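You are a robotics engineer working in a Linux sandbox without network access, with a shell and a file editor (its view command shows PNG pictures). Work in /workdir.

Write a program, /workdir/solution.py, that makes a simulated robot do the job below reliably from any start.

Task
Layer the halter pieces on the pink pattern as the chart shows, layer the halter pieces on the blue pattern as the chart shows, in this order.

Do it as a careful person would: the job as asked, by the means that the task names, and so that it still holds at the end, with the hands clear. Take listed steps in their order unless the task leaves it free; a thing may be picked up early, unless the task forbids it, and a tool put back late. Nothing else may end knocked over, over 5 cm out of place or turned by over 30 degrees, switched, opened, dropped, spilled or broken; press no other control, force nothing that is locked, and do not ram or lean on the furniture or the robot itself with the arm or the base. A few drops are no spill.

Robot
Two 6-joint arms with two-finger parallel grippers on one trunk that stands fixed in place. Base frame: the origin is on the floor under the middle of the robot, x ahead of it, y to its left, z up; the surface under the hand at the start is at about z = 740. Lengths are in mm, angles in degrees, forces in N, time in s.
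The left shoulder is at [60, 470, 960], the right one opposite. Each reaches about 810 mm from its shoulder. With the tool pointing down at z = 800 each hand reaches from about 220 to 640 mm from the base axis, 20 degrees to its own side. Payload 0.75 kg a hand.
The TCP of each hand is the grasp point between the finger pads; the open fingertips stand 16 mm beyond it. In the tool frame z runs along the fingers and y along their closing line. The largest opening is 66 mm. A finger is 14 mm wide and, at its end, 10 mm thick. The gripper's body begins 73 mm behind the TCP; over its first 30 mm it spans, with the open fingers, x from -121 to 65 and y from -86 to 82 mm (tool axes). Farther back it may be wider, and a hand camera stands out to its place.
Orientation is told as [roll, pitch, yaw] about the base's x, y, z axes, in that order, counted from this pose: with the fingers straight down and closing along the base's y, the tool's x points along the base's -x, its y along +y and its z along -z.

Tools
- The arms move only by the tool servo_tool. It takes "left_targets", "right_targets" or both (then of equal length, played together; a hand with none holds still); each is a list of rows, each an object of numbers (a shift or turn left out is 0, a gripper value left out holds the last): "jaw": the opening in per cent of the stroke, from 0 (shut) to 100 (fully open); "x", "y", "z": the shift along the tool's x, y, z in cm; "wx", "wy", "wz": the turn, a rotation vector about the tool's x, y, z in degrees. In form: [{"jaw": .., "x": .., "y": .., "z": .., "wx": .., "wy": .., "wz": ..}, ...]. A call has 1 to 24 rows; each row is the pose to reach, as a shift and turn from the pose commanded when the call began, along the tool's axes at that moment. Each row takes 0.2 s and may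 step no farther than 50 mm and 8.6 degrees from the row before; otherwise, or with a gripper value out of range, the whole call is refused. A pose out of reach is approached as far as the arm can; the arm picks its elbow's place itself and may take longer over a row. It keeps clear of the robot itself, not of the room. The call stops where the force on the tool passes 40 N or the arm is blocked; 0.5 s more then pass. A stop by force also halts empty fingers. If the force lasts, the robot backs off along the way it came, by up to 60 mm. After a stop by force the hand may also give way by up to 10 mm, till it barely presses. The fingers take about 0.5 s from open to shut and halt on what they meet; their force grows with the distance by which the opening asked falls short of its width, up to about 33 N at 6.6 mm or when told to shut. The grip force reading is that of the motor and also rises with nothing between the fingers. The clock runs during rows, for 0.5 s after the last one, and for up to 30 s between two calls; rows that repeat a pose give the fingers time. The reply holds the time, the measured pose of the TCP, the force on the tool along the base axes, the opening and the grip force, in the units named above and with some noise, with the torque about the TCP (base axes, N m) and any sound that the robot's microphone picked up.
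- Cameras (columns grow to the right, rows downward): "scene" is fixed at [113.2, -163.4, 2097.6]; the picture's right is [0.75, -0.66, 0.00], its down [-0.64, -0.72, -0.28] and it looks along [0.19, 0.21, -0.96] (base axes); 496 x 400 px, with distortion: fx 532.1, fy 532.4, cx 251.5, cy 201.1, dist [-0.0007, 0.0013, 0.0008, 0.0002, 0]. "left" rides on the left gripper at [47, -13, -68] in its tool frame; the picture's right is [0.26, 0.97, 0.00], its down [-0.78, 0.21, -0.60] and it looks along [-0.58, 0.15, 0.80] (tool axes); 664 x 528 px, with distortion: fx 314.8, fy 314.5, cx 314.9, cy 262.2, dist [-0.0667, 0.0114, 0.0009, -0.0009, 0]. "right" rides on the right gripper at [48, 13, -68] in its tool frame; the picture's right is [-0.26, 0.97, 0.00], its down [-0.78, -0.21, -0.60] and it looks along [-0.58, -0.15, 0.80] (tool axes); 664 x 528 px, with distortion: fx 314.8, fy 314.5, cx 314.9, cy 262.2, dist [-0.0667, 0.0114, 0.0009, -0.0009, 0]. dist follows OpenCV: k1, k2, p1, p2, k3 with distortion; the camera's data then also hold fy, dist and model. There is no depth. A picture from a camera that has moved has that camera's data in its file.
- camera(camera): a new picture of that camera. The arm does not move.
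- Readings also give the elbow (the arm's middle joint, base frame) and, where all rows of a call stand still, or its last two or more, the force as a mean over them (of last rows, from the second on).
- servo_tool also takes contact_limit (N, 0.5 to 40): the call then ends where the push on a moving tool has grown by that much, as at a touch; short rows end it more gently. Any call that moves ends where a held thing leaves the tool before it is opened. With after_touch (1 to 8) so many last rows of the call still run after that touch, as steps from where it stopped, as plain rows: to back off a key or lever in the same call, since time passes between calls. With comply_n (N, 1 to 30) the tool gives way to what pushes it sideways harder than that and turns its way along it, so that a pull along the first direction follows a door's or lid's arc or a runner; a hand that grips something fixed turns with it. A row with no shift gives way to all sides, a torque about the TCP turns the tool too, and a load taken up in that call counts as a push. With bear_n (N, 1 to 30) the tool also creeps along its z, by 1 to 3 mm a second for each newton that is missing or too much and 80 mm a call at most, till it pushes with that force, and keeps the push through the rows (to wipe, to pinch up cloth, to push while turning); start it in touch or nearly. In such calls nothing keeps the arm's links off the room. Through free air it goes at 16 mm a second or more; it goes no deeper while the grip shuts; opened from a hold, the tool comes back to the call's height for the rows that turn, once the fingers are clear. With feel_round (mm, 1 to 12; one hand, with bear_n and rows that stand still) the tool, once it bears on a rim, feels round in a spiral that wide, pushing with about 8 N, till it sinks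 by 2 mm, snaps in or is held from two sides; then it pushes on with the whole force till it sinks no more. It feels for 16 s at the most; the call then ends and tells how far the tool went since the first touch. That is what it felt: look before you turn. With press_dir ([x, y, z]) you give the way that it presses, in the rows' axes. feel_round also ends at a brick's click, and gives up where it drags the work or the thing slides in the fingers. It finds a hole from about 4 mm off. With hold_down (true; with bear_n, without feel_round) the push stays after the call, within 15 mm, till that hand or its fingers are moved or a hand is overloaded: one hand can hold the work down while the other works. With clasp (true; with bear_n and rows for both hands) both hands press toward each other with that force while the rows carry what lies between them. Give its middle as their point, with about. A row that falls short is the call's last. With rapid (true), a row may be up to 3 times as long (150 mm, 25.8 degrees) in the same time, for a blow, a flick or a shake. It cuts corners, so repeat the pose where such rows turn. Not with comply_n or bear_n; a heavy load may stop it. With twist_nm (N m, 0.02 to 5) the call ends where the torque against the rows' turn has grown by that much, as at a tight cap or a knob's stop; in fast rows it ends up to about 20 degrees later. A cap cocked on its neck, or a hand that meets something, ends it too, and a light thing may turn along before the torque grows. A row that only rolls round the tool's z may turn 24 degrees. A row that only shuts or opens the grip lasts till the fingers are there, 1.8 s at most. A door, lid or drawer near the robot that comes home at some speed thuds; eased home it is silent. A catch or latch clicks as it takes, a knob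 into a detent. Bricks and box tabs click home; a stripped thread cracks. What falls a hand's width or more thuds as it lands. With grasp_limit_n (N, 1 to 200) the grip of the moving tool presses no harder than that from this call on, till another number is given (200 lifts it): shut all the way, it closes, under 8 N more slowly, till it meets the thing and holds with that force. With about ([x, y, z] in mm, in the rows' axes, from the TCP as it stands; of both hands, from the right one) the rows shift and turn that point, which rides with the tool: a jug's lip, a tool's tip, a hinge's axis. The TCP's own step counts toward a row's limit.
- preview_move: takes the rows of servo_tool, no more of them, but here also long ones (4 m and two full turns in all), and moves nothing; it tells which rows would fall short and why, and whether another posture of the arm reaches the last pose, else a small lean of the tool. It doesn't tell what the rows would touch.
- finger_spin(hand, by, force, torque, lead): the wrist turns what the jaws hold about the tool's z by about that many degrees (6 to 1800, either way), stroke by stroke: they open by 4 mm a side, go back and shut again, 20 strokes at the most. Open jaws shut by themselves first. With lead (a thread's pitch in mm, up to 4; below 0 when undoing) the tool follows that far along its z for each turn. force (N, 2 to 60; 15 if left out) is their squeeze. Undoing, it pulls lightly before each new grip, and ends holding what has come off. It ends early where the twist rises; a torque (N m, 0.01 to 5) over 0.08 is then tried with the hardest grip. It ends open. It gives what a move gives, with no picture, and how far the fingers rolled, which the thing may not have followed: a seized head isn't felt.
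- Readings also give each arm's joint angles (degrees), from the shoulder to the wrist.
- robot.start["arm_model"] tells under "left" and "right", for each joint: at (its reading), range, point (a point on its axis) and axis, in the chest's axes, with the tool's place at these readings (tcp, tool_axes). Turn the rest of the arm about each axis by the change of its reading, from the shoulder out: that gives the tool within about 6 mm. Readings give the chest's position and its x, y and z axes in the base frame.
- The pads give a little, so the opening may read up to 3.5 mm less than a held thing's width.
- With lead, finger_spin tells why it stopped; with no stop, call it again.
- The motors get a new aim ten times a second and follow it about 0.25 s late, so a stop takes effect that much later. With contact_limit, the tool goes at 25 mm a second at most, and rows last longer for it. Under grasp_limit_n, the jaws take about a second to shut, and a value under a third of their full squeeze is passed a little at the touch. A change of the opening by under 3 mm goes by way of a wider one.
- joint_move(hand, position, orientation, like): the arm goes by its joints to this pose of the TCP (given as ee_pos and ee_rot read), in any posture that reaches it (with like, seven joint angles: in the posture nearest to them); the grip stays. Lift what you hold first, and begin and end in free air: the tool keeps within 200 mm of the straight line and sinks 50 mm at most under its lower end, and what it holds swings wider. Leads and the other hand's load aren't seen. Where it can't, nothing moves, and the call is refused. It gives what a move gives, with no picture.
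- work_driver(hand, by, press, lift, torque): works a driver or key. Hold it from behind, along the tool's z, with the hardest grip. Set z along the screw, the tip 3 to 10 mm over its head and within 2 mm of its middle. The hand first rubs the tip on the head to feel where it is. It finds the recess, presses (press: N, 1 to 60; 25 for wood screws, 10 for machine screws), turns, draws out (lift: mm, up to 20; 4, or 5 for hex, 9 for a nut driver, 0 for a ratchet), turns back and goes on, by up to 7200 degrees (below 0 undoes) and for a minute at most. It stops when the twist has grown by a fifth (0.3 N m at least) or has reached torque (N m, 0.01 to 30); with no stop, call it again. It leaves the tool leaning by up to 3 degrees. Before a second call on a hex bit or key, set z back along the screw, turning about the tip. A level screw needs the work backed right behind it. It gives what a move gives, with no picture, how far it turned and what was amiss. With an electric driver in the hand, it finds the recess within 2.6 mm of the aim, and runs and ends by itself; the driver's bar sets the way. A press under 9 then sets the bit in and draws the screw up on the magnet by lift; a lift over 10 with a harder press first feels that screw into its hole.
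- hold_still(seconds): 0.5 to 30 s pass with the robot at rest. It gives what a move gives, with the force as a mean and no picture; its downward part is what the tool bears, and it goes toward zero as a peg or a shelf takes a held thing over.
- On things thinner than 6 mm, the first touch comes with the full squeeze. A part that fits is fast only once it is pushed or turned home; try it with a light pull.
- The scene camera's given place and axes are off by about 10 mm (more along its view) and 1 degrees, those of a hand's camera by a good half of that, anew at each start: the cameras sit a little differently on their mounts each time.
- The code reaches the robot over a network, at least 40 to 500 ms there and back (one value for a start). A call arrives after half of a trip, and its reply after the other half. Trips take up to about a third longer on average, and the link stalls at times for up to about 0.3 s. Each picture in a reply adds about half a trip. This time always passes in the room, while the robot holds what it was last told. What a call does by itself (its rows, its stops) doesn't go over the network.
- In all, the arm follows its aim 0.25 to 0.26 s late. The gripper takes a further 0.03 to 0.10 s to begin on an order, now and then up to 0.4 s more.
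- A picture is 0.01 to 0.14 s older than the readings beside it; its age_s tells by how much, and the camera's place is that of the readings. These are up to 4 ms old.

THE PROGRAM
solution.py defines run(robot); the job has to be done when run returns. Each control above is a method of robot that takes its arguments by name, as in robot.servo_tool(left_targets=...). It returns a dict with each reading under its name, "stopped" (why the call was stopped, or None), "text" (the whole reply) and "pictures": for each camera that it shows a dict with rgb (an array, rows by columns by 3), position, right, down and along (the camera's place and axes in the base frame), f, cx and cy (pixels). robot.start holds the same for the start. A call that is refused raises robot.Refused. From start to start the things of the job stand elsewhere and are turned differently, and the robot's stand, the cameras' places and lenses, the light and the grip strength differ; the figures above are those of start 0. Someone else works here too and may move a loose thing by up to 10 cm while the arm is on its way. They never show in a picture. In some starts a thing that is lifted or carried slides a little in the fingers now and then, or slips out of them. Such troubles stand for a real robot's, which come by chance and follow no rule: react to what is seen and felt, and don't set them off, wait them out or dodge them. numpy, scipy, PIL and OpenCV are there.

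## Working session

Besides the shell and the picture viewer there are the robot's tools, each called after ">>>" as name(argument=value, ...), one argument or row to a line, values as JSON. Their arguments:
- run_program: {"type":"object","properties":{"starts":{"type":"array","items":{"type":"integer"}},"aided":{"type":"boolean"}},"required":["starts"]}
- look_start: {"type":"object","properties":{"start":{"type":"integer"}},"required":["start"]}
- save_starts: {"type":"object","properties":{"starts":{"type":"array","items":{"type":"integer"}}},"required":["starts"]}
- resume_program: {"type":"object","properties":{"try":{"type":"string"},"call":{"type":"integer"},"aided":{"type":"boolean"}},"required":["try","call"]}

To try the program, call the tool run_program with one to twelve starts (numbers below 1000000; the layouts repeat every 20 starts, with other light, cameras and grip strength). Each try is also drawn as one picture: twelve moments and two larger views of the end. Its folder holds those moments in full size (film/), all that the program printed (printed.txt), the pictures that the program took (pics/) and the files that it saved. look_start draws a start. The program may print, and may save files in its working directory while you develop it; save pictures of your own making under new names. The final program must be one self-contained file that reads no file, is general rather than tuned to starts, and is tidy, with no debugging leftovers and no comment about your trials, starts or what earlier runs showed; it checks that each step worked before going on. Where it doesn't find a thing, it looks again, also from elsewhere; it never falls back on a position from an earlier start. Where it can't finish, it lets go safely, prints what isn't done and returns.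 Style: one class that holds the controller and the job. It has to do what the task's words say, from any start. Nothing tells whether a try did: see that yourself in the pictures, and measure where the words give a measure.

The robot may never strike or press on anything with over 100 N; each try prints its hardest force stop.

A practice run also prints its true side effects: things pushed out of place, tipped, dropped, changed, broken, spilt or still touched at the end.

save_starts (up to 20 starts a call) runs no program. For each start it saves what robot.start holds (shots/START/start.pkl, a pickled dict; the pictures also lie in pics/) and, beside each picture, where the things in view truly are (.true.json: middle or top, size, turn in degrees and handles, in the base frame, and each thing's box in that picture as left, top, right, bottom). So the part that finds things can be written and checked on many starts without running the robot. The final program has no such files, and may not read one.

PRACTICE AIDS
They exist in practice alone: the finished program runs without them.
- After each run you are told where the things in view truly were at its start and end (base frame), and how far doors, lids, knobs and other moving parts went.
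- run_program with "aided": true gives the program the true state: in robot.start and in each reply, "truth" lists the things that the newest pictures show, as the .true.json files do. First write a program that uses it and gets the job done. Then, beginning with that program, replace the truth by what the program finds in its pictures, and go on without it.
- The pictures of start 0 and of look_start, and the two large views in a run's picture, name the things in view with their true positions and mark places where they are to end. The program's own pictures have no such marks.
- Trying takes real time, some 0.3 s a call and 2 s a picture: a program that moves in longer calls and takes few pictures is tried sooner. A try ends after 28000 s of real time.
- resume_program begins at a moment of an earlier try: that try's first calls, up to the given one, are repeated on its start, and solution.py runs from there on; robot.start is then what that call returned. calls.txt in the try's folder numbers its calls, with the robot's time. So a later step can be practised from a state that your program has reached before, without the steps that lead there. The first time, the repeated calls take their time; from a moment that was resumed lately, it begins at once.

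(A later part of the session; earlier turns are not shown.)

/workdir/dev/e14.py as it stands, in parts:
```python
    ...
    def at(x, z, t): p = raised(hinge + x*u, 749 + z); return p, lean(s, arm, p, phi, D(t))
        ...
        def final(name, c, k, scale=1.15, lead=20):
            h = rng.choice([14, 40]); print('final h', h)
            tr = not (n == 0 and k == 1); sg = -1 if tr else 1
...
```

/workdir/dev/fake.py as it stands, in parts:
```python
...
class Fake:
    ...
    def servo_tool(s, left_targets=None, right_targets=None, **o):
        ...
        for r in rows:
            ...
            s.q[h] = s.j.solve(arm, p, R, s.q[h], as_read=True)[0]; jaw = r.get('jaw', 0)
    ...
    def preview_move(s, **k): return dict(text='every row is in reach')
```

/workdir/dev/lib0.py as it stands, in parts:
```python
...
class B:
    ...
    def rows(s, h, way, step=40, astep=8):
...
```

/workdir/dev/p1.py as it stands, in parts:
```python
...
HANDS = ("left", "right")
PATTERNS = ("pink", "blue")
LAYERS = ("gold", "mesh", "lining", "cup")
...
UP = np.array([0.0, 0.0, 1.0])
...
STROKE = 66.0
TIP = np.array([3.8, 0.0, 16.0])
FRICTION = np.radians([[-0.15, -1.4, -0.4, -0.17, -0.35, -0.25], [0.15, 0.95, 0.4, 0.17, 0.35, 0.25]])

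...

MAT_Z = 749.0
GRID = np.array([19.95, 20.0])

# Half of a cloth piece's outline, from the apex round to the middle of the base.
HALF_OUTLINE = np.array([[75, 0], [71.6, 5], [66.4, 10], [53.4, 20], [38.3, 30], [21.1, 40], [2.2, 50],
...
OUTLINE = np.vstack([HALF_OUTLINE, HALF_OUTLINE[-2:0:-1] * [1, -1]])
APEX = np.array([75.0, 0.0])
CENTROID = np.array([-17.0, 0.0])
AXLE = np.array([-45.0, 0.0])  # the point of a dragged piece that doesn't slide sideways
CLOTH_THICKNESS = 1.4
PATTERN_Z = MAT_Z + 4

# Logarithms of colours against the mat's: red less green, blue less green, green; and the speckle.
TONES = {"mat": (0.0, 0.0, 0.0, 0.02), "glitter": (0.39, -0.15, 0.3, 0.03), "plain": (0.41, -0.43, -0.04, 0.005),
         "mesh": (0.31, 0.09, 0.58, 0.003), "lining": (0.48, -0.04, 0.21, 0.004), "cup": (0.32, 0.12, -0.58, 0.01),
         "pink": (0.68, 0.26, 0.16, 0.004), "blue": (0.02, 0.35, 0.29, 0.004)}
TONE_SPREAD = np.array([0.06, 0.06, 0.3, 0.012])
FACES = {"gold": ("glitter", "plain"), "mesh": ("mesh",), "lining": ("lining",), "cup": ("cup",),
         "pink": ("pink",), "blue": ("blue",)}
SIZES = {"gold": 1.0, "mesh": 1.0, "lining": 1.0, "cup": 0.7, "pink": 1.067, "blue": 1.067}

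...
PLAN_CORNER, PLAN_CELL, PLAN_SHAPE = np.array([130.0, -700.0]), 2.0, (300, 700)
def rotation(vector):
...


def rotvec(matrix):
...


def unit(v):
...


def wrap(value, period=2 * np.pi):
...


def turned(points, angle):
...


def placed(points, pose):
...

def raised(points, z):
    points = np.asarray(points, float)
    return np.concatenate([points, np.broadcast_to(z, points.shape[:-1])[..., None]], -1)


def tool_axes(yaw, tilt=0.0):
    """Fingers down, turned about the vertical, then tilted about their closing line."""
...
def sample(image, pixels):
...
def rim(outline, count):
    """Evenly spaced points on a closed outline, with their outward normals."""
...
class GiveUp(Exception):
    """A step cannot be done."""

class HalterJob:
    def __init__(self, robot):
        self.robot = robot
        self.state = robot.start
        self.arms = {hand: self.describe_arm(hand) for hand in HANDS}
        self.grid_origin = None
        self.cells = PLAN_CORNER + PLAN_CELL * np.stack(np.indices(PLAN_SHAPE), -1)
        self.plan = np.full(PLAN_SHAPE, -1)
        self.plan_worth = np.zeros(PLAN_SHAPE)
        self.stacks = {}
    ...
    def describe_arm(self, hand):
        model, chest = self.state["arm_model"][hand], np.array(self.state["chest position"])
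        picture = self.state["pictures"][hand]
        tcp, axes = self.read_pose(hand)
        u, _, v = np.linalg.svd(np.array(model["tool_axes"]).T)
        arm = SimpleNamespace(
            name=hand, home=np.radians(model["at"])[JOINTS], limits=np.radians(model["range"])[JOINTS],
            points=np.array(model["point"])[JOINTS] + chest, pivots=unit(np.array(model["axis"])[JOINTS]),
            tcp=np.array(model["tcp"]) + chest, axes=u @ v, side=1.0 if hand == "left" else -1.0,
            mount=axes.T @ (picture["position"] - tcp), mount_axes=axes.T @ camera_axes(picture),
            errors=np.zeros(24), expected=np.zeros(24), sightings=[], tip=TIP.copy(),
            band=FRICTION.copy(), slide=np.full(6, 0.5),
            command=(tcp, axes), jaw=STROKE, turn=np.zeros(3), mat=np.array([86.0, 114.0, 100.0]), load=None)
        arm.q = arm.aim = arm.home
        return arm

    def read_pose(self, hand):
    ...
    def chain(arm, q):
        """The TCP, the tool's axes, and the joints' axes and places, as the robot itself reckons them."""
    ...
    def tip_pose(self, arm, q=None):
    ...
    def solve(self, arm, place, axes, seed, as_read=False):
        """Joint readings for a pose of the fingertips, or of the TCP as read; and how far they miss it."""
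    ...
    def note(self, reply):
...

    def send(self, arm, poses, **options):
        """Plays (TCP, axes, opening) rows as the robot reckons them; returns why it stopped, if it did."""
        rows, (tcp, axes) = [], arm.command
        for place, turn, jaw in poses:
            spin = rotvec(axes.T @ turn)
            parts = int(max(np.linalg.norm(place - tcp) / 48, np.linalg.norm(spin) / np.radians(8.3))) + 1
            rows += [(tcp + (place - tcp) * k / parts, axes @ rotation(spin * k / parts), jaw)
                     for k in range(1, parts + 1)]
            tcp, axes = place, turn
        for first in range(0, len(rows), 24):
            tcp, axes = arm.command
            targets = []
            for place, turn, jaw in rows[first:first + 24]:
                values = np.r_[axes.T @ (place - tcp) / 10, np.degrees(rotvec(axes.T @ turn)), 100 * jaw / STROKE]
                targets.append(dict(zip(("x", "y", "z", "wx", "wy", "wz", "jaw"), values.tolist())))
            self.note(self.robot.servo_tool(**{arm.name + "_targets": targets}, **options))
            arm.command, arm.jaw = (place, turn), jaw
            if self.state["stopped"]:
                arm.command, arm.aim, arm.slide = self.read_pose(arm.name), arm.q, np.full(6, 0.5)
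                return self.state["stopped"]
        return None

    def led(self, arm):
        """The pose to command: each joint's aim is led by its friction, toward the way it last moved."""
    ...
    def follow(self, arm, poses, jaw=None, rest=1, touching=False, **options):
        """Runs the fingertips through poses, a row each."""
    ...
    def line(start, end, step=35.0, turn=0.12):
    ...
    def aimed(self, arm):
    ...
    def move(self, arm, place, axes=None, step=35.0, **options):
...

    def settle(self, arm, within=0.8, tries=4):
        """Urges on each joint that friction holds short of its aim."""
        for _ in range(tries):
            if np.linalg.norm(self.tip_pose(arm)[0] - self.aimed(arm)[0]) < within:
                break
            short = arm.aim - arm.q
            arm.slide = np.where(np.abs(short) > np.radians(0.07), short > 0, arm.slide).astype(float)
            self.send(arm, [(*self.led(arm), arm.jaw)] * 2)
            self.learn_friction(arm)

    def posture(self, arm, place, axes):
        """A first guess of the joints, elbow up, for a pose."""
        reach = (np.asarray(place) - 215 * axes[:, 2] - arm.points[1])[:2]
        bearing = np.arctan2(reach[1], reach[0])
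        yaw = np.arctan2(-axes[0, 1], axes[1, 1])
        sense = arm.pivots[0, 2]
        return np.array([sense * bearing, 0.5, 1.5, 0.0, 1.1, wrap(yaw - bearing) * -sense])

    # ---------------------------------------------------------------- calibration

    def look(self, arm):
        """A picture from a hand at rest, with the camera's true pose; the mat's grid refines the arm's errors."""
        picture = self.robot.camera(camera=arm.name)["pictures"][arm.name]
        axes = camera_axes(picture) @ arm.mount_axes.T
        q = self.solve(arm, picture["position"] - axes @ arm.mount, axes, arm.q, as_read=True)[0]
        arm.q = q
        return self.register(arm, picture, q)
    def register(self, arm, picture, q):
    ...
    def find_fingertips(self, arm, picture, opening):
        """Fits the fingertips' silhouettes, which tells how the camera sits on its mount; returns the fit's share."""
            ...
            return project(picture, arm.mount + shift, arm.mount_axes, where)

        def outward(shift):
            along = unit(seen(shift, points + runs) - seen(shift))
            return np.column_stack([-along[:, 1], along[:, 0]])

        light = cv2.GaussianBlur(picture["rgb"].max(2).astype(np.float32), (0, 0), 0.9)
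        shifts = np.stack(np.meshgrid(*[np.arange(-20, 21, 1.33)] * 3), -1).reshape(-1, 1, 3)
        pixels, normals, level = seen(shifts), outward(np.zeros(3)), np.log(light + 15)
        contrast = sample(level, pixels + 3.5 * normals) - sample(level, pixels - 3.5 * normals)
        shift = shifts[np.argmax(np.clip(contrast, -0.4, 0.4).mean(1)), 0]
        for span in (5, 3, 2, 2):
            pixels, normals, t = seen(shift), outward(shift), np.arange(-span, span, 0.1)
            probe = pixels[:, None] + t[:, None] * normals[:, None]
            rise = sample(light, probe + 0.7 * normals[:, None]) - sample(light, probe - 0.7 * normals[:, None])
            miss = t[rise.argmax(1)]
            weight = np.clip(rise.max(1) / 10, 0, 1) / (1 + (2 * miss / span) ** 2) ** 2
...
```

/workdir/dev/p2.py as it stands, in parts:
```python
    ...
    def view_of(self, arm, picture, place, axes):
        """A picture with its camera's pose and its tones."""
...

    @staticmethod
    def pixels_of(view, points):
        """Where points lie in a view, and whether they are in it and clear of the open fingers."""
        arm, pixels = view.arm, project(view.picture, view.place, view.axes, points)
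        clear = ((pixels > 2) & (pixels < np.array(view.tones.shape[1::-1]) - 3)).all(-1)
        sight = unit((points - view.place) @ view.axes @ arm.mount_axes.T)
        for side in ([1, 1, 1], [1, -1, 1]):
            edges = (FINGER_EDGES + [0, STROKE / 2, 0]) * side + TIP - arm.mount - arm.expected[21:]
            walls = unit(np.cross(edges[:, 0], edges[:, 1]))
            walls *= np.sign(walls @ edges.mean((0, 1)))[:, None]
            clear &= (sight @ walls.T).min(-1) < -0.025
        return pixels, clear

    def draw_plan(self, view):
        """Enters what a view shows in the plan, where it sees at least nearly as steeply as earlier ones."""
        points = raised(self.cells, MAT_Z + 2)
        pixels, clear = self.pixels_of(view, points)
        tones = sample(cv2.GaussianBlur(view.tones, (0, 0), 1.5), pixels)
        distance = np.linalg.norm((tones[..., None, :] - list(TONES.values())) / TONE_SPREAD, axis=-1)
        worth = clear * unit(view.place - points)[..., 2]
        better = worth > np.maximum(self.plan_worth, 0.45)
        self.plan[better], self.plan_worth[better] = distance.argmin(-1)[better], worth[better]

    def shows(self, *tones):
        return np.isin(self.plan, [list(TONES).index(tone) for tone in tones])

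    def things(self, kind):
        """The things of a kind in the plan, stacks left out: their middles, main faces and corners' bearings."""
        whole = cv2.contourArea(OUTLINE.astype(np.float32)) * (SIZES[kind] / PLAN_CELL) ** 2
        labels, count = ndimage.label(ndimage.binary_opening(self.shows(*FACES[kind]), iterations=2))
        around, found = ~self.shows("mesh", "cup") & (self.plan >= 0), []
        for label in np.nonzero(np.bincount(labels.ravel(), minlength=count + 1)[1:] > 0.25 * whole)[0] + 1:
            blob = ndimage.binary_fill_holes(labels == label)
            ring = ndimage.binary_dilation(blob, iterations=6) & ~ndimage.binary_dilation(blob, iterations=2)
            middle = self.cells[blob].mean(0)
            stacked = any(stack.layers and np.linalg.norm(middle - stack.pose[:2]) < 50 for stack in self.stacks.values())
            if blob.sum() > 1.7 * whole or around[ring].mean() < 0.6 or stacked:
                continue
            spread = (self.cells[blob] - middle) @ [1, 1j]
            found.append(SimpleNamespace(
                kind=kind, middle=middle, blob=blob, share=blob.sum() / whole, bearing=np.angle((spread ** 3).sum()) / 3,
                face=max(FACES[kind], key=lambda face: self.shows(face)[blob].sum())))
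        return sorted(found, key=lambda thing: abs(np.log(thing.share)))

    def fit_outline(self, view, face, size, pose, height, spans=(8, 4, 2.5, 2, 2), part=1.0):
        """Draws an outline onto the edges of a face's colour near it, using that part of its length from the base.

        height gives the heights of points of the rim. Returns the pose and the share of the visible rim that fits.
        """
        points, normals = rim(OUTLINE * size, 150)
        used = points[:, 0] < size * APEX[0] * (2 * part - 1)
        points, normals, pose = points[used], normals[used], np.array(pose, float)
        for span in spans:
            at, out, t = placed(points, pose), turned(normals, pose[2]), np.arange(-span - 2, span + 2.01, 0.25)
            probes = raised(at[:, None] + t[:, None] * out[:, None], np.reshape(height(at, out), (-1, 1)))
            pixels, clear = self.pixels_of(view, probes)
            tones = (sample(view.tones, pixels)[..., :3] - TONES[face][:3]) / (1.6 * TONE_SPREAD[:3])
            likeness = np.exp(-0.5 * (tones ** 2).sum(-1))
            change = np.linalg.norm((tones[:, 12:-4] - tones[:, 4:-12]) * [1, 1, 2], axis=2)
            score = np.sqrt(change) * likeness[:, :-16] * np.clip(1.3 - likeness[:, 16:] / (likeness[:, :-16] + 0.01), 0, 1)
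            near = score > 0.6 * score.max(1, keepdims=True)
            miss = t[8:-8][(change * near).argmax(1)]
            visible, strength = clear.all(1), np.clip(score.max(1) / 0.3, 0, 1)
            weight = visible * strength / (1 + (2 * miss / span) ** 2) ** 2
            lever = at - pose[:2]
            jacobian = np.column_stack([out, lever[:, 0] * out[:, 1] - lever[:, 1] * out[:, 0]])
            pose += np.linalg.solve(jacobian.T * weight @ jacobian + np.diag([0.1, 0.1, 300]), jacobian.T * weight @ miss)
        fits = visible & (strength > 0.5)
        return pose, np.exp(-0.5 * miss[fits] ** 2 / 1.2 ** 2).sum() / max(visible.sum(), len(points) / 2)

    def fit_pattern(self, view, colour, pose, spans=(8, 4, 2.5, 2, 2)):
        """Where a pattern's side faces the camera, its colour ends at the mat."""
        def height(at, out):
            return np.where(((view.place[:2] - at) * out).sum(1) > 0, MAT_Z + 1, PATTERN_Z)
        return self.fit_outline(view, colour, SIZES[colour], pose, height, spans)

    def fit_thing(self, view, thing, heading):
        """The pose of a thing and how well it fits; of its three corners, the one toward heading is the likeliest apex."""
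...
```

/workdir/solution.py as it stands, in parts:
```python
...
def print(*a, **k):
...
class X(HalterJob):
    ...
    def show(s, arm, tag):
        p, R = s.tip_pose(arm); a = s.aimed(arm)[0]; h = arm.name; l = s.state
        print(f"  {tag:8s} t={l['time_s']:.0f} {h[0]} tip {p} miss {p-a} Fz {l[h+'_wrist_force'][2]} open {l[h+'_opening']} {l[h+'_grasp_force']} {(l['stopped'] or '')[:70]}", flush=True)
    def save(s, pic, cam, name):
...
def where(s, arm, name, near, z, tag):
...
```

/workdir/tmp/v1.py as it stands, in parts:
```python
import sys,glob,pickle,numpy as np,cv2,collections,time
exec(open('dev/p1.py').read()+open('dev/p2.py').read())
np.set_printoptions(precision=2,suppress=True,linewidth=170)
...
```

```bash
cd /workdir; python - <<'E'
s=open('dev/p1.py').read()
s=s.replace('"cup": 0.7,','"cup": 0.722,').replace("GRID = np.array([19.95, 20.0])","GRID = np.array([19.95, 19.96])")
s=s.replace('''FRICTION = np.radians(''','''WRIST, REACH = 216.0, 583.0  # from the fingertips to the wrist, and from there to the shoulder at most
FRICTION = np.radians(''')
s=s.replace('''MAT_Z = 749.0
''','''MAT_Z = 749.0
CARRY_Z = 935.0
STAND_X, STAND_Z = 160.0, 818.0  # the front edge and the top of the robot's own stand
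''')
s=s.replace('''def raised(points, z):''','''def within(points, pose):
    return turned(np.asarray(points) - pose[:2], -pose[2])


def raised(points, z):''')
s=s.replace('''class HalterJob:
''','''class Dropped(GiveUp):
    """What was held has left the fingers."""


class HalterJob:
''')
i=s.index("    def posture(self"); k=s.index("    # ---------------------------------------------------------------- calibration")
s=s[:i]+'''    @staticmethod
    def stretch(arm, place, axes):
        return np.linalg.norm(place - WRIST * axes[:, 2] - arm.points[1])

    @staticmethod
    def outward(arm, point):
        """The distance and the bearing of a point from an arm's shoulder, seen from above."""
        x, y = np.asarray(point)[:2] - arm.points[1, :2]
        return np.hypot(x, y), np.arctan2(y, x)

    def leaned(self, arm, place, yaw=0.0, pitch=0.0, roll=0.0):
        """The tool's axes, leaned toward the shoulder as far as the reach demands."""
        axes = rotation([roll, 0, 0]) @ tool_axes(yaw, pitch)
        hinge = np.cross(UP, unit((arm.points[1] - place) * [1, 1, 0]))
        for angle in np.radians(np.arange(55)):
            if self.stretch(arm, place, rotation(hinge * angle) @ axes) < REACH:
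                return rotation(hinge * angle) @ axes
        raise GiveUp(f"the {arm.name} hand cannot reach {np.round(place)}")

    def travel(self, arm, *stops, step=30.0, **options):
        """Goes through stops of (x, y, z, yaw, pitch, roll); angles left out are 0."""
        way = np.r_[self.aimed(arm)[0], arm.turn][None]
        for stop in stops:
            stop = np.r_[stop, np.zeros(6 - len(stop))]
            count = int(max(np.linalg.norm((stop - way[-1])[:3]) / step, np.abs(stop - way[-1])[3:].max() / 0.12)) + 1
            way = np.vstack([way, np.linspace(way[-1], stop, count + 1)[1:]])
        for _ in range(2):
            stopped = self.follow(arm, [(row[:3], self.leaned(arm, row[:3], *row[3:])) for row in way[1:]], **options)
            reached = np.linalg.norm(way[:-1, :3] - self.tip_pose(arm)[0], axis=1).argmin() if stopped else -1
            arm.turn, way = way[reached, 3:], way[reached:]
            if arm.load and self.state[arm.name + "_opening"] < 0.6:
                raise Dropped(f"the {arm.load} piece slipped from the fingers")
            if not stopped:
                return
        raise GiveUp(f"the {arm.name} hand was stopped: {stopped[:90]}")

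    def cross(self, arm, stop, **options):
        """Rises first, and goes to a stop over everything on the table."""
        place = self.aimed(arm)[0]
        rise = [np.r_[max(place[0], STAND_X + 60), place[1], 860, arm.turn]] if place[2] < 850 else []
        self.travel(arm, *rise, stop, **options)

    def park(self, arm):
        if np.linalg.norm(self.aimed(arm)[0] - [330, 420 * arm.side, 960]) > 5:
            self.cross(arm, [330, 420 * arm.side, 960], step=45, rest=0)

    def other(self, arm):
        return self.arms[HANDS[arm.side > 0]]

    def grip(self, arm, opening, **options):
        self.note(self.robot.servo_tool(**{arm.name + "_targets": [{"jaw": 100 * opening / STROKE}]}, **options))
        arm.jaw = opening
        if self.state["stopped"]:
            self.start_afresh(arm)

'''+s[k:]
s=s.replace('''                arm.command, arm.aim, arm.slide = self.read_pose(arm.name), arm.q, np.full(6, 0.5)
                return self.state["stopped"]
        return None
''','''                self.start_afresh(arm)
                return self.state["stopped"]
        return None

    def start_afresh(self, arm):
        """After a stop the robot takes the measured pose for the commanded one."""
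        arm.command, arm.aim, arm.slide = self.read_pose(arm.name), arm.q, np.full(6, 0.5)
''')
s=s.replace("def settle(self, arm, within=0.8, tries=4)","def settle(self, arm, near=0.8, tries=4)").replace("[0]) < within:","[0]) < near:")
s=s.replace("def outward(shift)","def normals_at(shift)").replace("outward(np.zeros(3))","normals_at(np.zeros(3))").replace("outward(shift)","normals_at(shift)")
open('dev/p1.py','w').write(s)

s=open('dev/p2.py').read()
i=s.index("    def draw_plan"); k=s.index("    def shows")
s=s[:i]+'''    def from_above(self, view):
        """The tone that a view shows in each cell of the plan, and how steeply it sees the cell."""
        points = raised(self.cells, MAT_Z + 2)
        pixels, clear = self.pixels_of(view, points)
        tones = sample(cv2.GaussianBlur(view.tones, (0, 0), 1.5), pixels)
        distance = np.linalg.norm((tones[..., None, :] - list(TONES.values())) / TONE_SPREAD, axis=-1)
        return distance.argmin(-1), clear * unit(view.place - points)[..., 2]

    def draw_plan(self, view, anew=True):
        """Enters a view where it is the steepest; anew, also wherever it is steep enough."""
        tones, worth = self.from_above(view)
        better = worth > np.clip(self.plan_worth, 0.45, 0.72 if anew else 1.0)
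        self.plan[better], self.plan_worth[better] = tones[better], worth[better]

'''+s[k:]
i=s.index("    def things"); k=s.index("    def fit_outline")
s=s[:i]+'''    def things(self, kind):
        """The things of a kind in the plan, with their middles, their main faces and the bearing of a corner."""
        whole = cv2.contourArea(OUTLINE.astype(np.float32)) * (SIZES[kind] / PLAN_CELL) ** 2
        labels = ndimage.label(ndimage.binary_opening(self.shows(*FACES[kind]), iterations=2))[0]
        ground, found = self.shows("mat", "plain", *PATTERNS), []
        for label in np.nonzero(np.bincount(labels.ravel())[1:] > 0.25 * whole)[0] + 1:
            blob = ndimage.binary_fill_holes(labels == label)
            ring = ndimage.binary_dilation(blob, iterations=8) & ~ndimage.binary_dilation(blob, iterations=3)
            if blob.sum() < 1.7 * whole and ground[ring].mean() > 0.5:
                middle = self.cells[blob].mean(0)
                found.append(SimpleNamespace(
                    kind=kind, blob=blob, middle=middle, share=blob.sum() / whole,
                    bearing=np.angle((((self.cells[blob] - middle) @ [1, 1j]) ** 3).sum()) / 3,
                    face=max(FACES[kind], key=lambda face: self.shows(face)[blob].sum())))
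        return found

    def loose(self, kind):
        """The things of a kind that are not yet part of a stack, the most complete first."""
        taken = [stack.pose[:2] for stack in self.stacks.values() if kind in LAYERS[:stack.layers]]
        free = [thing for thing in self.things(kind) if all(np.linalg.norm(thing.middle - at) > 60 for at in taken)]
        return sorted(free, key=lambda thing: abs(np.log(thing.share)))

'''+s[k:]
s=s.replace('''        height gives the heights of points of the rim. Returns the pose and the share of the visible rim that fits.
''','''        height gives the heights of points of the rim. Returns the pose, the share of the visible rim that fits,
        and the share of it that has the face's colour just inside.
''')
s=s.replace('''        fits = visible & (strength > 0.5)
        return pose, np.exp(-0.5 * miss[fits] ** 2 / 1.2 ** 2).sum() / max(visible.sum(), len(points) / 2)
''','''        count = max(visible.sum(), len(points) / 2)
        return SimpleNamespace(pose=pose, fit=np.exp(-0.5 * (miss[visible & (strength > 0.5)] / 1.2) ** 2).sum() / count,
                               filled=(likeness[visible, 0] > 0.2).sum() / count)
''')
i=s.index("    def fit_pattern")
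s=s[:i]+'''    def fit_thing(self, view, thing, heading, z=MAT_Z + CLOTH_THICKNESS):
        """Gives a thing its pose. Its three corners are much alike; the one toward heading is the likeliest apex."""
        def height(at, out):
            if thing.kind in PATTERNS:  # where its side faces the camera, a pattern's colour ends at the mat
                return np.where(((view.place[:2] - at) * out).sum(1) > 0, MAT_Z + 1, PATTERN_Z)
            return z

        size = SIZES[thing.kind]
        fits = [self.fit_outline(view, thing.face, size, np.r_[thing.middle - turned(CENTROID * size, angle), angle], height)
                for angle in thing.bearing + np.radians([0, 120, 240])]
        best = max(fits, key=lambda found: found.fit + 0.06 * np.cos(found.pose[2] - heading))
        thing.pose, thing.fit, thing.filled = np.r_[best.pose[:2], wrap(best.pose[2])], best.fit, best.filled
        return thing

    def fit_held(self, view, face, stack, guess, lift):
        """Fits a piece that lies on a stack but for its apex, which is held up by lift."""
        border, normals = rim(OUTLINE * SIZES[stack.colour], 60)

        def height(at, _):
            beyond = ((within(at, stack.pose)[:, None] - border) * normals).sum(2).max(1)
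            station = np.linalg.norm(at - placed(APEX, guess), axis=1)
            lying = np.interp(beyond, [5, 35], [self.top_of(stack), MAT_Z]) + CLOTH_THICKNESS
            return lying + lift * np.clip(1 - station / 70, 0, 1) ** 2

        return self.fit_outline(view, face, 1.0, guess, height, spans=(12, 6, 3, 2, 2), part=0.8)

    @staticmethod
    def top_of(stack):
        return PATTERN_Z + CLOTH_THICKNESS * stack.layers

    def look_at(self, arm, point, yaw=0.0):
        """A view with the point just below the open fingertips, entered in the plan."""
        self.park(self.other(arm))
        sight = arm.mount - TIP + 250 * unit(TIP + [14, 0, 0] - arm.mount)
        yaw, pitch, place = self.wound(arm, point, yaw), np.radians(10), raised(point, 910)
        for _ in range(4):
            place = (place + raised(point, MAT_Z) - self.leaned(arm, place, yaw, pitch) @ sight) / 2
        self.cross(arm, np.r_[place, yaw, pitch], jaw=STROKE, rest=2)
        view = self.look(arm)
        self.draw_plan(view)
        return view

    def wound(self, arm, point, yaw):
        """The same yaw, wound to where the wrist can reach it."""
        bearing = self.outward(arm, point)[1]
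        return bearing + np.clip(wrap(yaw - bearing), -WRIST_TURN, WRIST_TURN)

    def nearest_arm(self, *points):
        return min(self.arms.values(), key=lambda arm: max(self.outward(arm, point)[0] for point in points))

    def locate(self, kind, near, heading=0.0, arm=None):
        """Looks closely at the thing of a kind that was last seen near a point, and follows it if it has moved."""
        for attempt in range(4):
            view = self.look_at(arm or self.nearest_arm(near), near, yaw=[0.0, 0.0, 0.6, -0.6][attempt])
            found = [thing for thing in self.loose(kind) if np.linalg.norm(thing.middle - near) < 140]
            if not found:
                continue
            thing = min(found, key=lambda thing: np.linalg.norm(thing.middle - near))
            centred, near = np.linalg.norm(thing.middle - near) < 25, thing.middle
            self.fit_thing(view, thing, heading)
            if centred and (thing.fit > 0.6 or attempt > 1):
                return thing
        raise GiveUp(f"the {kind} piece is not where it was")

    # ---------------------------------------------------------------- getting ready

    def prepare(self, arm):
        """Finds the fingertips in the hand's picture, and the arm's errors from three views of the grid."""
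        x, y, turn = 380.0, 210.0 * arm.side, -arm.side * np.radians(70)
        self.travel(arm, [x, y, 900], rest=2)
        picture = self.robot.camera(camera=arm.name)["pictures"][arm.name]
        self.find_fingertips(arm, picture, STROKE)
        self.register(arm, picture, arm.q)
        for stop in ([x, y, 835, turn], [x + 40, y - 70 * arm.side, 850, turn / 3.5, np.radians(-15)]):
            self.travel(arm, stop, rest=2)
            self.look(arm)

    def join_frames(self, view):
        """Both arms must count the grid's lines alike: shifts an arm's frame to where its view agrees with the plan."""
        tones, worth = self.from_above(view)
        both, arm = (worth > 0.65) & (self.plan_worth > 0.65), view.arm
        shifts = [GRID * [i, k] for i in (0, -1, 1) for k in (0, -1, 1)]
        shift = max(shifts, key=lambda way: (np.roll(tones, np.rint(way / PLAN_CELL).astype(int), (0, 1)) == self.plan)[both].sum())
        arm.errors[15:17] += shift
        arm.expected[15:17] += shift
        arm.sightings = [(q, place + raised(shift, 0), axes) for q, place, axes in arm.sightings]
        view.place = view.place + raised(shift, 0)

    def survey(self, first=False):
        """Draws the plan afresh from views of both hands."""
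        self.plan_worth[:] = 0
        for arm in self.arms.values():
            self.park(self.other(arm))
            if first:
                self.prepare(arm)
            for count, (x, y) in enumerate(((250, 30), (430, 130), (430, 330), (250, 430), (250, 230))):
                self.cross(arm, [x, y * arm.side, 930, 0, np.radians(8)], jaw=STROKE, rest=2)
                view = self.look(arm)
                if first and count == 0:
                    self.join_frames(view)
                self.draw_plan(view, anew=False)
            if len(arm.sightings) < 3:
                raise GiveUp(f"the {arm.name} hand's camera finds no grid on the mat")

'''
open('dev/p2.py','w').write(s)
s=open('dev/p1.py').read()
s=s.replace("FRICTION = np.radians(","WRIST_TURN = np.radians(158)\nFRICTION = np.radians(",1)
open('dev/p1.py','w').write(s)
E
cat > dev/p3.py <<'E'
    # ---------------------------------------------------------------- taking hold

    def can_reach(self, arm, place, axes):
        q, miss = self.solve(arm, place, axes, arm.aim)
        if miss > 1:
            return False
        row = self.row(arm.command, *self.chain(arm, q)[:2], arm.jaw)
        return "fall short" not in self.robot.preview_move(**{arm.name + "_targets": [row]})["text"]

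    def stances(self, arm, point, yaw):
        """Yaws and pitches in which the hand reaches a point of the mat, the most upright and square first."""
        yaw = self.wound(arm, point, yaw)
        choices = sorted(((skew, pitch) for skew in (0, 8, -8, 16, -16) for pitch in range(24, -40, -6)),
                         key=lambda choice: 1.3 * abs(choice[0]) + abs(choice[1]))
        return [(yaw + skew, pitch) for skew, pitch in np.radians(choices)
                if self.stretch(arm, raised(point, MAT_Z), tool_axes(yaw + skew, pitch)) < REACH - 5]

    def land(self, arm, point, axes):
        """Lowers the fingertips till they bear lightly on the mat."""
        self.move(arm, raised(point, MAT_Z + 14), axes, step=20)
        self.settle(arm, 1.5, 1)
        for height in (8, 3.5):
            self.move(arm, raised(point, MAT_Z + height), axes, step=4)
        force = arm.name + "_wrist_force"
        free, give = self.state[force][2], np.clip((self.outward(arm, point)[0] / 330) ** 2, 0.6, 2.5)
        for _ in range(14):
            place, turn = self.tip_pose(arm)
            step = max(0.7 * (place[2] - MAT_Z - 0.5), give)
            arm.aim = arm.aim + self.solve(arm, place - step * UP, turn, arm.q)[0] - arm.q
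            stopped = self.send(arm, [(*self.led(arm), arm.jaw)])
            height = self.tip_pose(arm)[0][2]
            if place[2] - height > 0.5 * step and height > MAT_Z + 1.5:
                free = self.state[force][2]
            if stopped or (self.state[force][2] - free > 4 and place[2] - height < 0.3 * step):
                return

    def stack_under(self, point):
        """The stack that open fingers at a point would come down on, if any."""
        for stack in self.stacks.values():
            border = placed(OUTLINE * SIZES[stack.colour], stack.pose).astype(np.float32)
            if cv2.pointPolygonTest(border, tuple(map(float, point)), True) > -6:
                return stack
        return None

    def pinch(self, arm, thing, station, facing=1):
        """Takes a piece by its apex, with a finger on the mat to either side, so that it rises between them.

        The hand faces the way the apex points, or with facing -1 the other way. Returns where it grips the piece.
        """
        soft, pose = thing.kind != "cup", thing.pose
        apex, ahead = placed(APEX * SIZES[thing.kind], pose), turned([1, 0], pose[2])
        distance, bearing = self.outward(arm, apex)
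        creep = turned([np.interp(distance, [400, 560, 660], [0.5, 2, 5]), 0], bearing)
        stances = self.stances(arm, apex - station * ahead, pose[2] + (facing < 0) * np.pi)
        if not stances:
            raise GiveUp(f"the {thing.kind} piece is out of reach")
        self.cross(arm, np.r_[max(apex[0], STAND_X + 70), apex[1], 860, stances[0]], jaw=48 if soft else STROKE, rest=0)
        for stance in stances:
            axes = tool_axes(*stance)
            edge = 6 * axes[:2, 2] @ ahead  # a leaning fingertip meets the cloth with its edge
            point = apex - (station - edge) * ahead - creep
            if self.can_reach(arm, raised(point, MAT_Z - 1), axes):
                break
        else:
            raise GiveUp(f"the {thing.kind} piece lies too near the robot")
        self.travel(arm, np.r_[max(point[0], STAND_X + 50), point[1], 830, stance], np.r_[point, 789, stance], rest=0)

        stack = self.stack_under(point)
        if stack is None:
            self.land(arm, point, axes)
            miss = within(self.tip_pose(arm)[0][:2] - point - 0.6 * creep, np.r_[0, 0, pose[2]])
            if abs(miss[0]) > 2 or abs(miss[1]) > 3.5:
                point = point - 0.8 * turned(miss, pose[2])
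                self.land(arm, point, axes)
        else:
            self.move(arm, raised(point + creep, self.top_of(stack) + 8), axes, step=10)
            self.move(arm, raised(point + creep, self.top_of(stack) + 1), axes, step=3)
            self.settle(arm)
        for count in range(5):
            self.grip(arm, 0, grasp_limit_n=200 if soft else 10)
            if count and self.state[arm.name + "_grasp_force"] > (14 if soft else 7):
                break
        place = self.tip_pose(arm)[0]
        stopped = self.move(arm, place + 14 * UP, axes, step=6)
        depth = (apex - place[:2]) @ ahead + edge
        if stopped or depth < 4 or self.state[arm.name + "_opening"] < 0.8:
            self.move(arm, place + 4 * UP, axes, step=6)
            self.let_go(arm)
            raise GiveUp(f"the fingers got no firm hold of the {thing.kind} piece")
        arm.load, self.plan[thing.blob] = thing.kind, list(TONES).index("mat")
        return SimpleNamespace(at=within(place[:2], pose), skew=wrap(stance[0] - pose[2]), pitch=stance[1],
                               height=place[2] - (self.top_of(stack) if stack else MAT_Z))

    def let_go(self, arm, opening=30.0, forward=6.0, rise=45.0):
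        """Opens, and draws the fingers up and a little the way the hand faces."""
        arm.load = None
        self.grip(arm, opening)
        away = raised(turned([forward, 0], arm.turn[0]), rise)
        self.travel(arm, np.r_[self.aimed(arm)[0] + away, arm.turn], step=12, rest=0)

    # ---------------------------------------------------------------- turning a piece over

    def free_lane(self, arm, piece, stack):
        """Poses through which to drag a piece so that, turned over its base, it lands in the open and within reach."""
        room = ndimage.distance_transform_edt(self.shows("mat")) * PLAN_CELL
        level = ndimage.distance_transform_edt(ndimage.binary_closing(self.shows("mat", *PATTERNS), iterations=3)) * PLAN_CELL

        def lack(field, points, wanted):
            cells = np.moveaxis((points - PLAN_CORNER) / PLAN_CELL, -1, 0)
            return np.mean(np.clip(1 - ndimage.map_coordinates(field, cells, order=1) / wanted, 0, 1))

        border, home = rim(OUTLINE, 40)[0], placed(APEX, stack.pose)
        fingers = APEX + [[x, y] for x in (-8, 12, 32) for y in (-30, 0, 30)]
        lanes = []
        for bend in np.radians(np.arange(-90, 91, 15)):
            for run in np.arange(0, 240, 20):
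                if run < 70 * abs(bend):
                    continue
                headings = piece.pose[2] + np.linspace(0, bend, 13)
                steps = run / 12 * np.column_stack([np.cos(headings), np.sin(headings)])
                axles = placed(AXLE, piece.pose) + np.cumsum(steps, axis=0) - steps[0]
                track = [np.r_[at - turned(AXLE, angle), angle] for at, angle in zip(axles, headings)]
                hands = np.array([placed([TOW_LEAD, 0], pose) for pose in track])
                over = np.r_[placed(-2 * APEX - [10, 0], track[-1]), headings[-1] + np.pi]
                last = placed([0, 0], over)
                turns = [abs(wrap(over[2] - self.outward(arm, at)[1])) for at in (hands[-1], last)]
                cramped = any(at[0] < STAND_X + 45 or self.outward(arm, at)[0] < 190 for at in hands[1:]) and run > 0
                if cramped or max(turns) > WRIST_TURN:
                    continue
                flip = self.stretch(arm, raised(last, MAT_Z + 30), tool_axes(over[2], FLIP_PITCH))
                tow = self.stretch(arm, raised(hands[-1], MAT_Z + TOW_HEIGHT), tool_axes(over[2]))
                apex = placed(APEX, over)
                carry = min(max(self.outward(hand, at)[0] for at in (apex, home)) for hand in self.arms.values())
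                blocked = (3 * lack(room, placed(fingers, over), 12) + 2 * lack(level, placed(border, over), 6)
                           + np.mean([lack(level, placed(border[border[:, 0] < -20], pose), 4) for pose in track]))
                strain = max(flip - REACH, 0) + max(tow - REACH, 0) + 0.5 * max(carry - 560, 0)
                lanes.append((300 * blocked + strain + 10 * abs(bend) + 0.03 * run, track))
        if not lanes:
            raise GiveUp("there is no room to turn the gold piece over")
        return min(lanes, key=lambda lane: lane[0])[1]

    def turn_over(self, piece, stack):
        """Drags a piece to a free lane and turns it there like a page. Returns the pose that it should then have."""
        arm = self.nearest_arm(placed(APEX, piece.pose))
        self.park(self.other(arm))
        self.pinch(arm, piece, station=7.0, facing=-1)
        track, (yaw, pitch, _) = self.free_lane(arm, piece, stack), arm.turn
        yaw -= wrap(yaw - piece.pose[2] - np.pi) + piece.pose[2]
        self.travel(arm, *[np.r_[placed([TOW_LEAD, 0], pose), MAT_Z + TOW_HEIGHT, yaw + pose[2], pitch * share]
                           for pose, share in zip(track[::2], np.linspace(1, 0, 7))], step=11)
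        end = track[-1]
        arc = ((-30, 68, 0.25), (30, 62, 0.75), (60, 45, 1), (85, 28, 1))
        self.travel(arm, *[np.r_[placed(-APEX - [past, 0], end), MAT_Z + height, yaw + end[2], FLIP_PITCH * share]
                           for past, height, share in arc], step=10)
        self.let_go(arm, opening=50, forward=30, rise=42)
        return np.r_[placed(-2 * APEX - [15, 0], end), wrap(end[2] + np.pi)]

    # ---------------------------------------------------------------- laying

    def find_stack(self, view, stack):
        """Finds a stack again by its top, in case it has been moved."""
        self.draw_plan(view)
        found = self.things(LAYERS[stack.layers - 1] if stack.layers else stack.colour)
        top = min(found, key=lambda thing: np.linalg.norm(thing.middle - stack.pose[:2]), default=None)
        if top is not None and np.linalg.norm(top.middle - stack.pose[:2]) < 130:
            self.fit_thing(view, top, stack.pose[2], self.top_of(stack))
            if top.fit > 0.6 and (not stack.layers or np.linalg.norm(top.pose[:2] - stack.pose[:2]) > 12):
                stack.pose = top.pose

    def watch(self, arm, stack):
        """Sets the other hand's camera beside a stack. Returns a function that takes a view from there."""
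        eye = self.other(arm)
        x, y = placed([-74, -152 * arm.side], stack.pose)
        forward = max(STAND_X + 60 - x, 0)
        self.cross(eye, [x + forward, y, 941, 0, forward / 150, arm.side * np.radians(35)], jaw=STROKE, rest=2)
        first = self.look(eye)
        self.find_stack(first, stack)
        return lambda: self.view_of(eye, self.robot.camera(camera=eye.name)["pictures"][eye.name], first.place, first.axes)

    @staticmethod
    def worst_miss(pose, stack):
        return np.linalg.norm(within(placed(OUTLINE, pose), stack.pose) - OUTLINE, axis=1).max()

    def draw_in(self, arm, hold, stack):
        """Spreads a hanging piece by dragging it over the stand's top, and draws it from there toward the stack."""
        def on_axis(x, z, pitch=0.0):
            y = stack.pose[1] + (x - stack.pose[0]) * np.tan(stack.pose[2])
            return np.array([x, y, z, stack.pose[2] + hold.skew, pitch])

        self.travel(arm, on_axis(STAND_X + 90, CARRY_Z), on_axis(STAND_X + 75, STAND_Z + 94), step=20, rest=0)
        self.travel(arm, on_axis(STAND_X + 40, STAND_Z + 60), on_axis(STAND_X - 60, STAND_Z + 60), step=10)
        take_view = self.watch(arm, stack)

        # The piece's base must leave the stand before its middle lies down, so the hand stays higher for a near stack.
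        pitch, home = max(hold.pitch, np.radians(-12)), placed(hold.at, stack.pose)[0]
        high = np.interp(home, [STAND_X + 170, STAND_X + 215], [22, 0])
        self.travel(arm, on_axis(STAND_X + 5, STAND_Z + 58), on_axis(STAND_X + 45, STAND_Z + 32),
                    on_axis(STAND_X + 75, STAND_Z - 13 + high), on_axis(STAND_X + 130, STAND_Z - 37 + high, pitch),
                    on_axis(max(home - 52, STAND_X + 147), self.top_of(stack) + 9 + high * 0.7, pitch), step=9, rest=2)
        return take_view

    def steer(self, arm, hold, face, stack, take_view):
        """Drags a piece home on a stack, swinging the hand out to bring its base in line. Returns its last fit."""
        def slack(height):
            return np.interp(height, [10, 25, 50], [0, 5, 21])

        floor, grip = self.top_of(stack), np.array([hold.at[0] + 3, 0])
        length, home = grip[0] - AXLE[0], AXLE[0] - 1.2
        axle = within(self.tip_pose(arm)[0][:2], stack.pose) * [1, 0] - [length, 0]
        rests = [32, 18, 8, 2, 0, 0]
        while True:
            tip = self.tip_pose(arm)[0]
            way = tip[:2] - placed(axle, stack.pose)
            angle, lift = np.arctan2(way[1], way[0]), tip[2] - floor
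            guess = np.r_[tip[:2] - turned([hold.at[0] - slack(lift), 0], angle), angle]
            found = self.fit_held(take_view(), face, stack, guess, lift)
            axle, held = within([placed(AXLE, found.pose), placed(grip, found.pose)], stack.pose)
            short = home - axle[0]
            rests = [rest for rest in rests if rest < max(short - 3, 1)]
            if not rests or found.fit < 0.2 or (len(rests) == 1 and short < 1 and abs(held[1]) < 1):
                return found
            rest = rests.pop(0)
            swing = np.clip(-axle[1] * (length / max(short - 4, 8) - 0.5), -22, 22) if rest > 2 else 0.0
            lead = np.sqrt(length ** 2 - (swing - axle[1]) ** 2)
            first, last = axle[0] + np.clip(short - rest, 0, 3), max(home - rest, axle[0])
            height = 9 if rest > 2 else 5
            stops = [np.r_[tip[:2] + turned([x + lead + slack(lift) - slack(z), swing] - held, stack.pose[2]), floor + z, arm.turn]
                     for x, z in ((first, (lift + height) / 2), (last, height))]
            self.travel(arm, *stops, step=5, rest=2)

    def lay(self, arm, piece, stack):
        """Takes a piece of cloth to a stack, and lets go only when it lies flat and in place there."""
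        hold = self.pinch(arm, piece, station=8.0)
        for allowed in (3.2, 3.8, 4.5, 6.0):
            place, (yaw, pitch, _) = self.aimed(arm)[0], arm.turn
            peel = ((15, 21, 1), (40, 71, 0.7), (60, CARRY_Z - place[2], 0.3))
            self.travel(arm, *[np.r_[place + raised(turned([-back, 0], yaw - hold.skew), rise), yaw, pitch * share]
                               for back, rise, share in peel], step=14, rest=0)
            found = self.steer(arm, hold, piece.face, stack, self.draw_in(arm, hold, stack))
            if found.fit > 0.5 and found.filled > 0.85 and self.worst_miss(found.pose, stack) < allowed:
                break
        self.let_go(arm)

    def set_cup(self, arm, cup, stack):
        """Carries the cup level, and sets it down in the middle of a stack."""
        size, hold = SIZES["cup"], self.pinch(arm, cup, station=10.0)
        self.travel(arm, np.r_[self.aimed(arm)[0][:2], 850, arm.turn], step=15, rest=0)
        take_view = self.watch(arm, stack)
        goal = np.r_[placed(0.7 * (1 - size) * CENTROID, stack.pose), stack.pose[2]]
        floor = self.top_of(stack) + hold.height
        stop = np.r_[placed(hold.at, goal), floor + 7, goal[2] + hold.skew, hold.pitch]
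        self.travel(arm, stop + [0, 0, 850 - stop[2], 0, 0], stop + [0, 0, 25, 0, 0], step=25, rest=0)
        self.travel(arm, stop, step=6, rest=2)
        self.settle(arm)
        z = self.tip_pose(arm)[0][2] - hold.height + 2
        found = self.fit_outline(take_view(), "cup", size, goal, lambda *_: z, spans=(14, 7, 3, 2, 2), part=0.7)
        self.travel(arm, stop - [0, 0, 3, 0, 0], step=3)
        self.let_go(arm, opening=60, forward=0)

    # ---------------------------------------------------------------- the job

    def choose(self, kind, stack):
        """The loose thing of a kind that belongs to a stack: as many as are needed, and of them the nearest to it."""
        others = [other for other in self.stacks.values() if other is not stack and kind in LAYERS[other.layers:]]
        for _ in range(2):
            found = self.loose(kind)[:1 + len(others)]
            if len(found) > len(others):
                break
            self.survey()
        if not found:
            raise GiveUp(f"no loose {kind} piece is to be seen")
        return min(found, key=lambda thing: np.linalg.norm(thing.middle - stack.pose[:2])
                   - sum(np.linalg.norm(thing.middle - other.pose[:2]) for other in others))

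    def lies_on(self, arm, kind, stack):
        """Looks whether a piece lies flat and in place on top of a stack."""
        view = self.look_at(arm, placed(CENTROID, stack.pose))
        size, z = SIZES[kind], self.top_of(stack) + CLOTH_THICKNESS
        goal = np.r_[placed(0.7 * (1 - size) * CENTROID, stack.pose), stack.pose[2]]
        found = self.fit_outline(view, FACES[kind][-1], size, goal, lambda *_: z)
        miss = np.linalg.norm(placed(OUTLINE * size, found.pose) - placed(OUTLINE * size, goal), axis=1).max()
        return found.fit > 0.45 and miss < (12 if kind == "cup" else 8)

    def add_layer(self, stack):
        kind = LAYERS[stack.layers]
        near, heading, trouble = self.choose(kind, stack).middle, stack.pose[2], None
        for _ in range(6):
            home = placed(APEX, stack.pose)
            try:
                piece = self.locate(kind, near, heading)
                near, heading = piece.middle, piece.pose[2]
                if piece.face == "glitter":
                    pose = self.turn_over(piece, stack)
                    near, heading = placed(CENTROID, pose), pose[2]
                    continue
                arm = self.nearest_arm(placed(APEX * SIZES[kind], piece.pose), home)
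                self.park(self.other(arm))
                (self.set_cup if kind == "cup" else self.lay)(arm, piece, stack)
                if self.lies_on(arm, kind, stack):
                    stack.layers += 1
                    return
                trouble = "it did not come to lie flat and in place"
            except GiveUp as reason:
                trouble = reason
                self.free_hands()
                self.survey()
            near = self.choose(kind, stack).middle
        raise GiveUp(trouble or "it would not turn over")

    def free_hands(self):
        """Sets down what a hand still holds, over the mat, and takes both hands out of the way."""
        for arm in sorted(self.arms.values(), key=lambda arm: not arm.load):
            self.start_afresh(arm)
            if arm.load and self.state[arm.name + "_opening"] > 0.6:
                x, y = np.maximum(self.aimed(arm)[0][:2], [STAND_X + 130, -np.inf])
                self.cross(arm, np.r_[x, y, 900, arm.turn], rest=0)
                self.travel(arm, np.r_[x + 40, y, 830], np.r_[x + 110, y, 790], step=15)
            if arm.load or arm.jaw < 20:
                self.let_go(arm)
            self.park(arm)

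    def run(self):
        try:
            self.survey(first=True)
            for colour in PATTERNS:
                pattern = self.locate(colour, self.choose_pattern(colour).middle)
                self.stacks[colour] = SimpleNamespace(colour=colour, pose=pattern.pose, layers=0)
            for stack in self.stacks.values():
                while stack.layers < len(LAYERS):
                    self.add_layer(stack)
        except (GiveUp, self.robot.Refused) as reason:
            print(f"Stopped: {reason}.")
        try:
            self.free_hands()
        except (GiveUp, self.robot.Refused) as reason:
            print(f"The hands may not be clear: {reason}.")
        for colour in PATTERNS:
            missing = LAYERS[self.stacks[colour].layers if colour in self.stacks else 0:]
            print(f"Not done on the {colour} pattern: {', '.join(missing)}." if missing else f"The {colour} pattern is layered.")

    def choose_pattern(self, colour):
        if not self.loose(colour):
            self.survey()
        if not self.loose(colour):
            raise GiveUp(f"the {colour} pattern is not to be seen")
        return self.loose(colour)[0]


def run(robot):
    HalterJob(robot).run()
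E
python - <<'E'
s=open('/workdir/dev/p1.py').read()
old=s[s.index("            tcp, axes = arm.command\n            targets = []"):s.index("            self.note(self.robot.servo_tool(**{arm.name + \"_targets\": targets}")]
s=s.replace(old,'''            part = rows[first:first + 24]
            targets = [self.row(arm.command, *pose) for pose in part]
''').replace("arm.command, arm.jaw = (place, turn), jaw","arm.command, arm.jaw = part[-1][:2], part[-1][2]")
s=s.replace('''    def send(self, arm''','''    @staticmethod
    def row(command, place, turn, jaw):
        tcp, axes = command
        values = np.r_[axes.T @ (place - tcp) / 10, np.degrees(rotvec(axes.T @ turn)), 100 * jaw / STROKE]
        return dict(zip(("x", "y", "z", "wx", "wy", "wz", "jaw"), values.tolist()))

    def send(self, arm''')
s=s.replace('''PATTERN_Z = MAT_Z + 4
''','''PATTERN_Z = MAT_Z + 4

# For turning a piece over: the hand's height and its lead over the piece's middle while dragging, and its last pitch.
TOW_HEIGHT, TOW_LEAD, FLIP_PITCH = 60.0, 38.0, np.radians(20)
''')
open('/workdir/dev/p1.py','w').write(s)
E
cat > dev/dbg.py <<'E'


# ======== development layer
import pickle, time, traceback
np.set_printoptions(precision=1, suppress=True, linewidth=170)
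_log = open('log.txt', 'w')
def log(*a): _log.write(' '.join(str(x) for x in a) + '\n'); _log.flush()
PAL = np.array([[60,120,60],[0,215,255],[0,128,128],[255,255,255],[150,190,240],[40,40,40],[200,100,255],[255,150,60],[128,0,128]], np.uint8)
class Spy:
    def __init__(s, robot): s.r = robot; s.start = robot.start; s.truth = robot.start.get('truth'); s.Refused = robot.Refused
    def camera(s, **k):
        r = s.r.camera(**k); s.truth = r.get('truth'); return r
    def __getattr__(s, n): return getattr(s.r, n)
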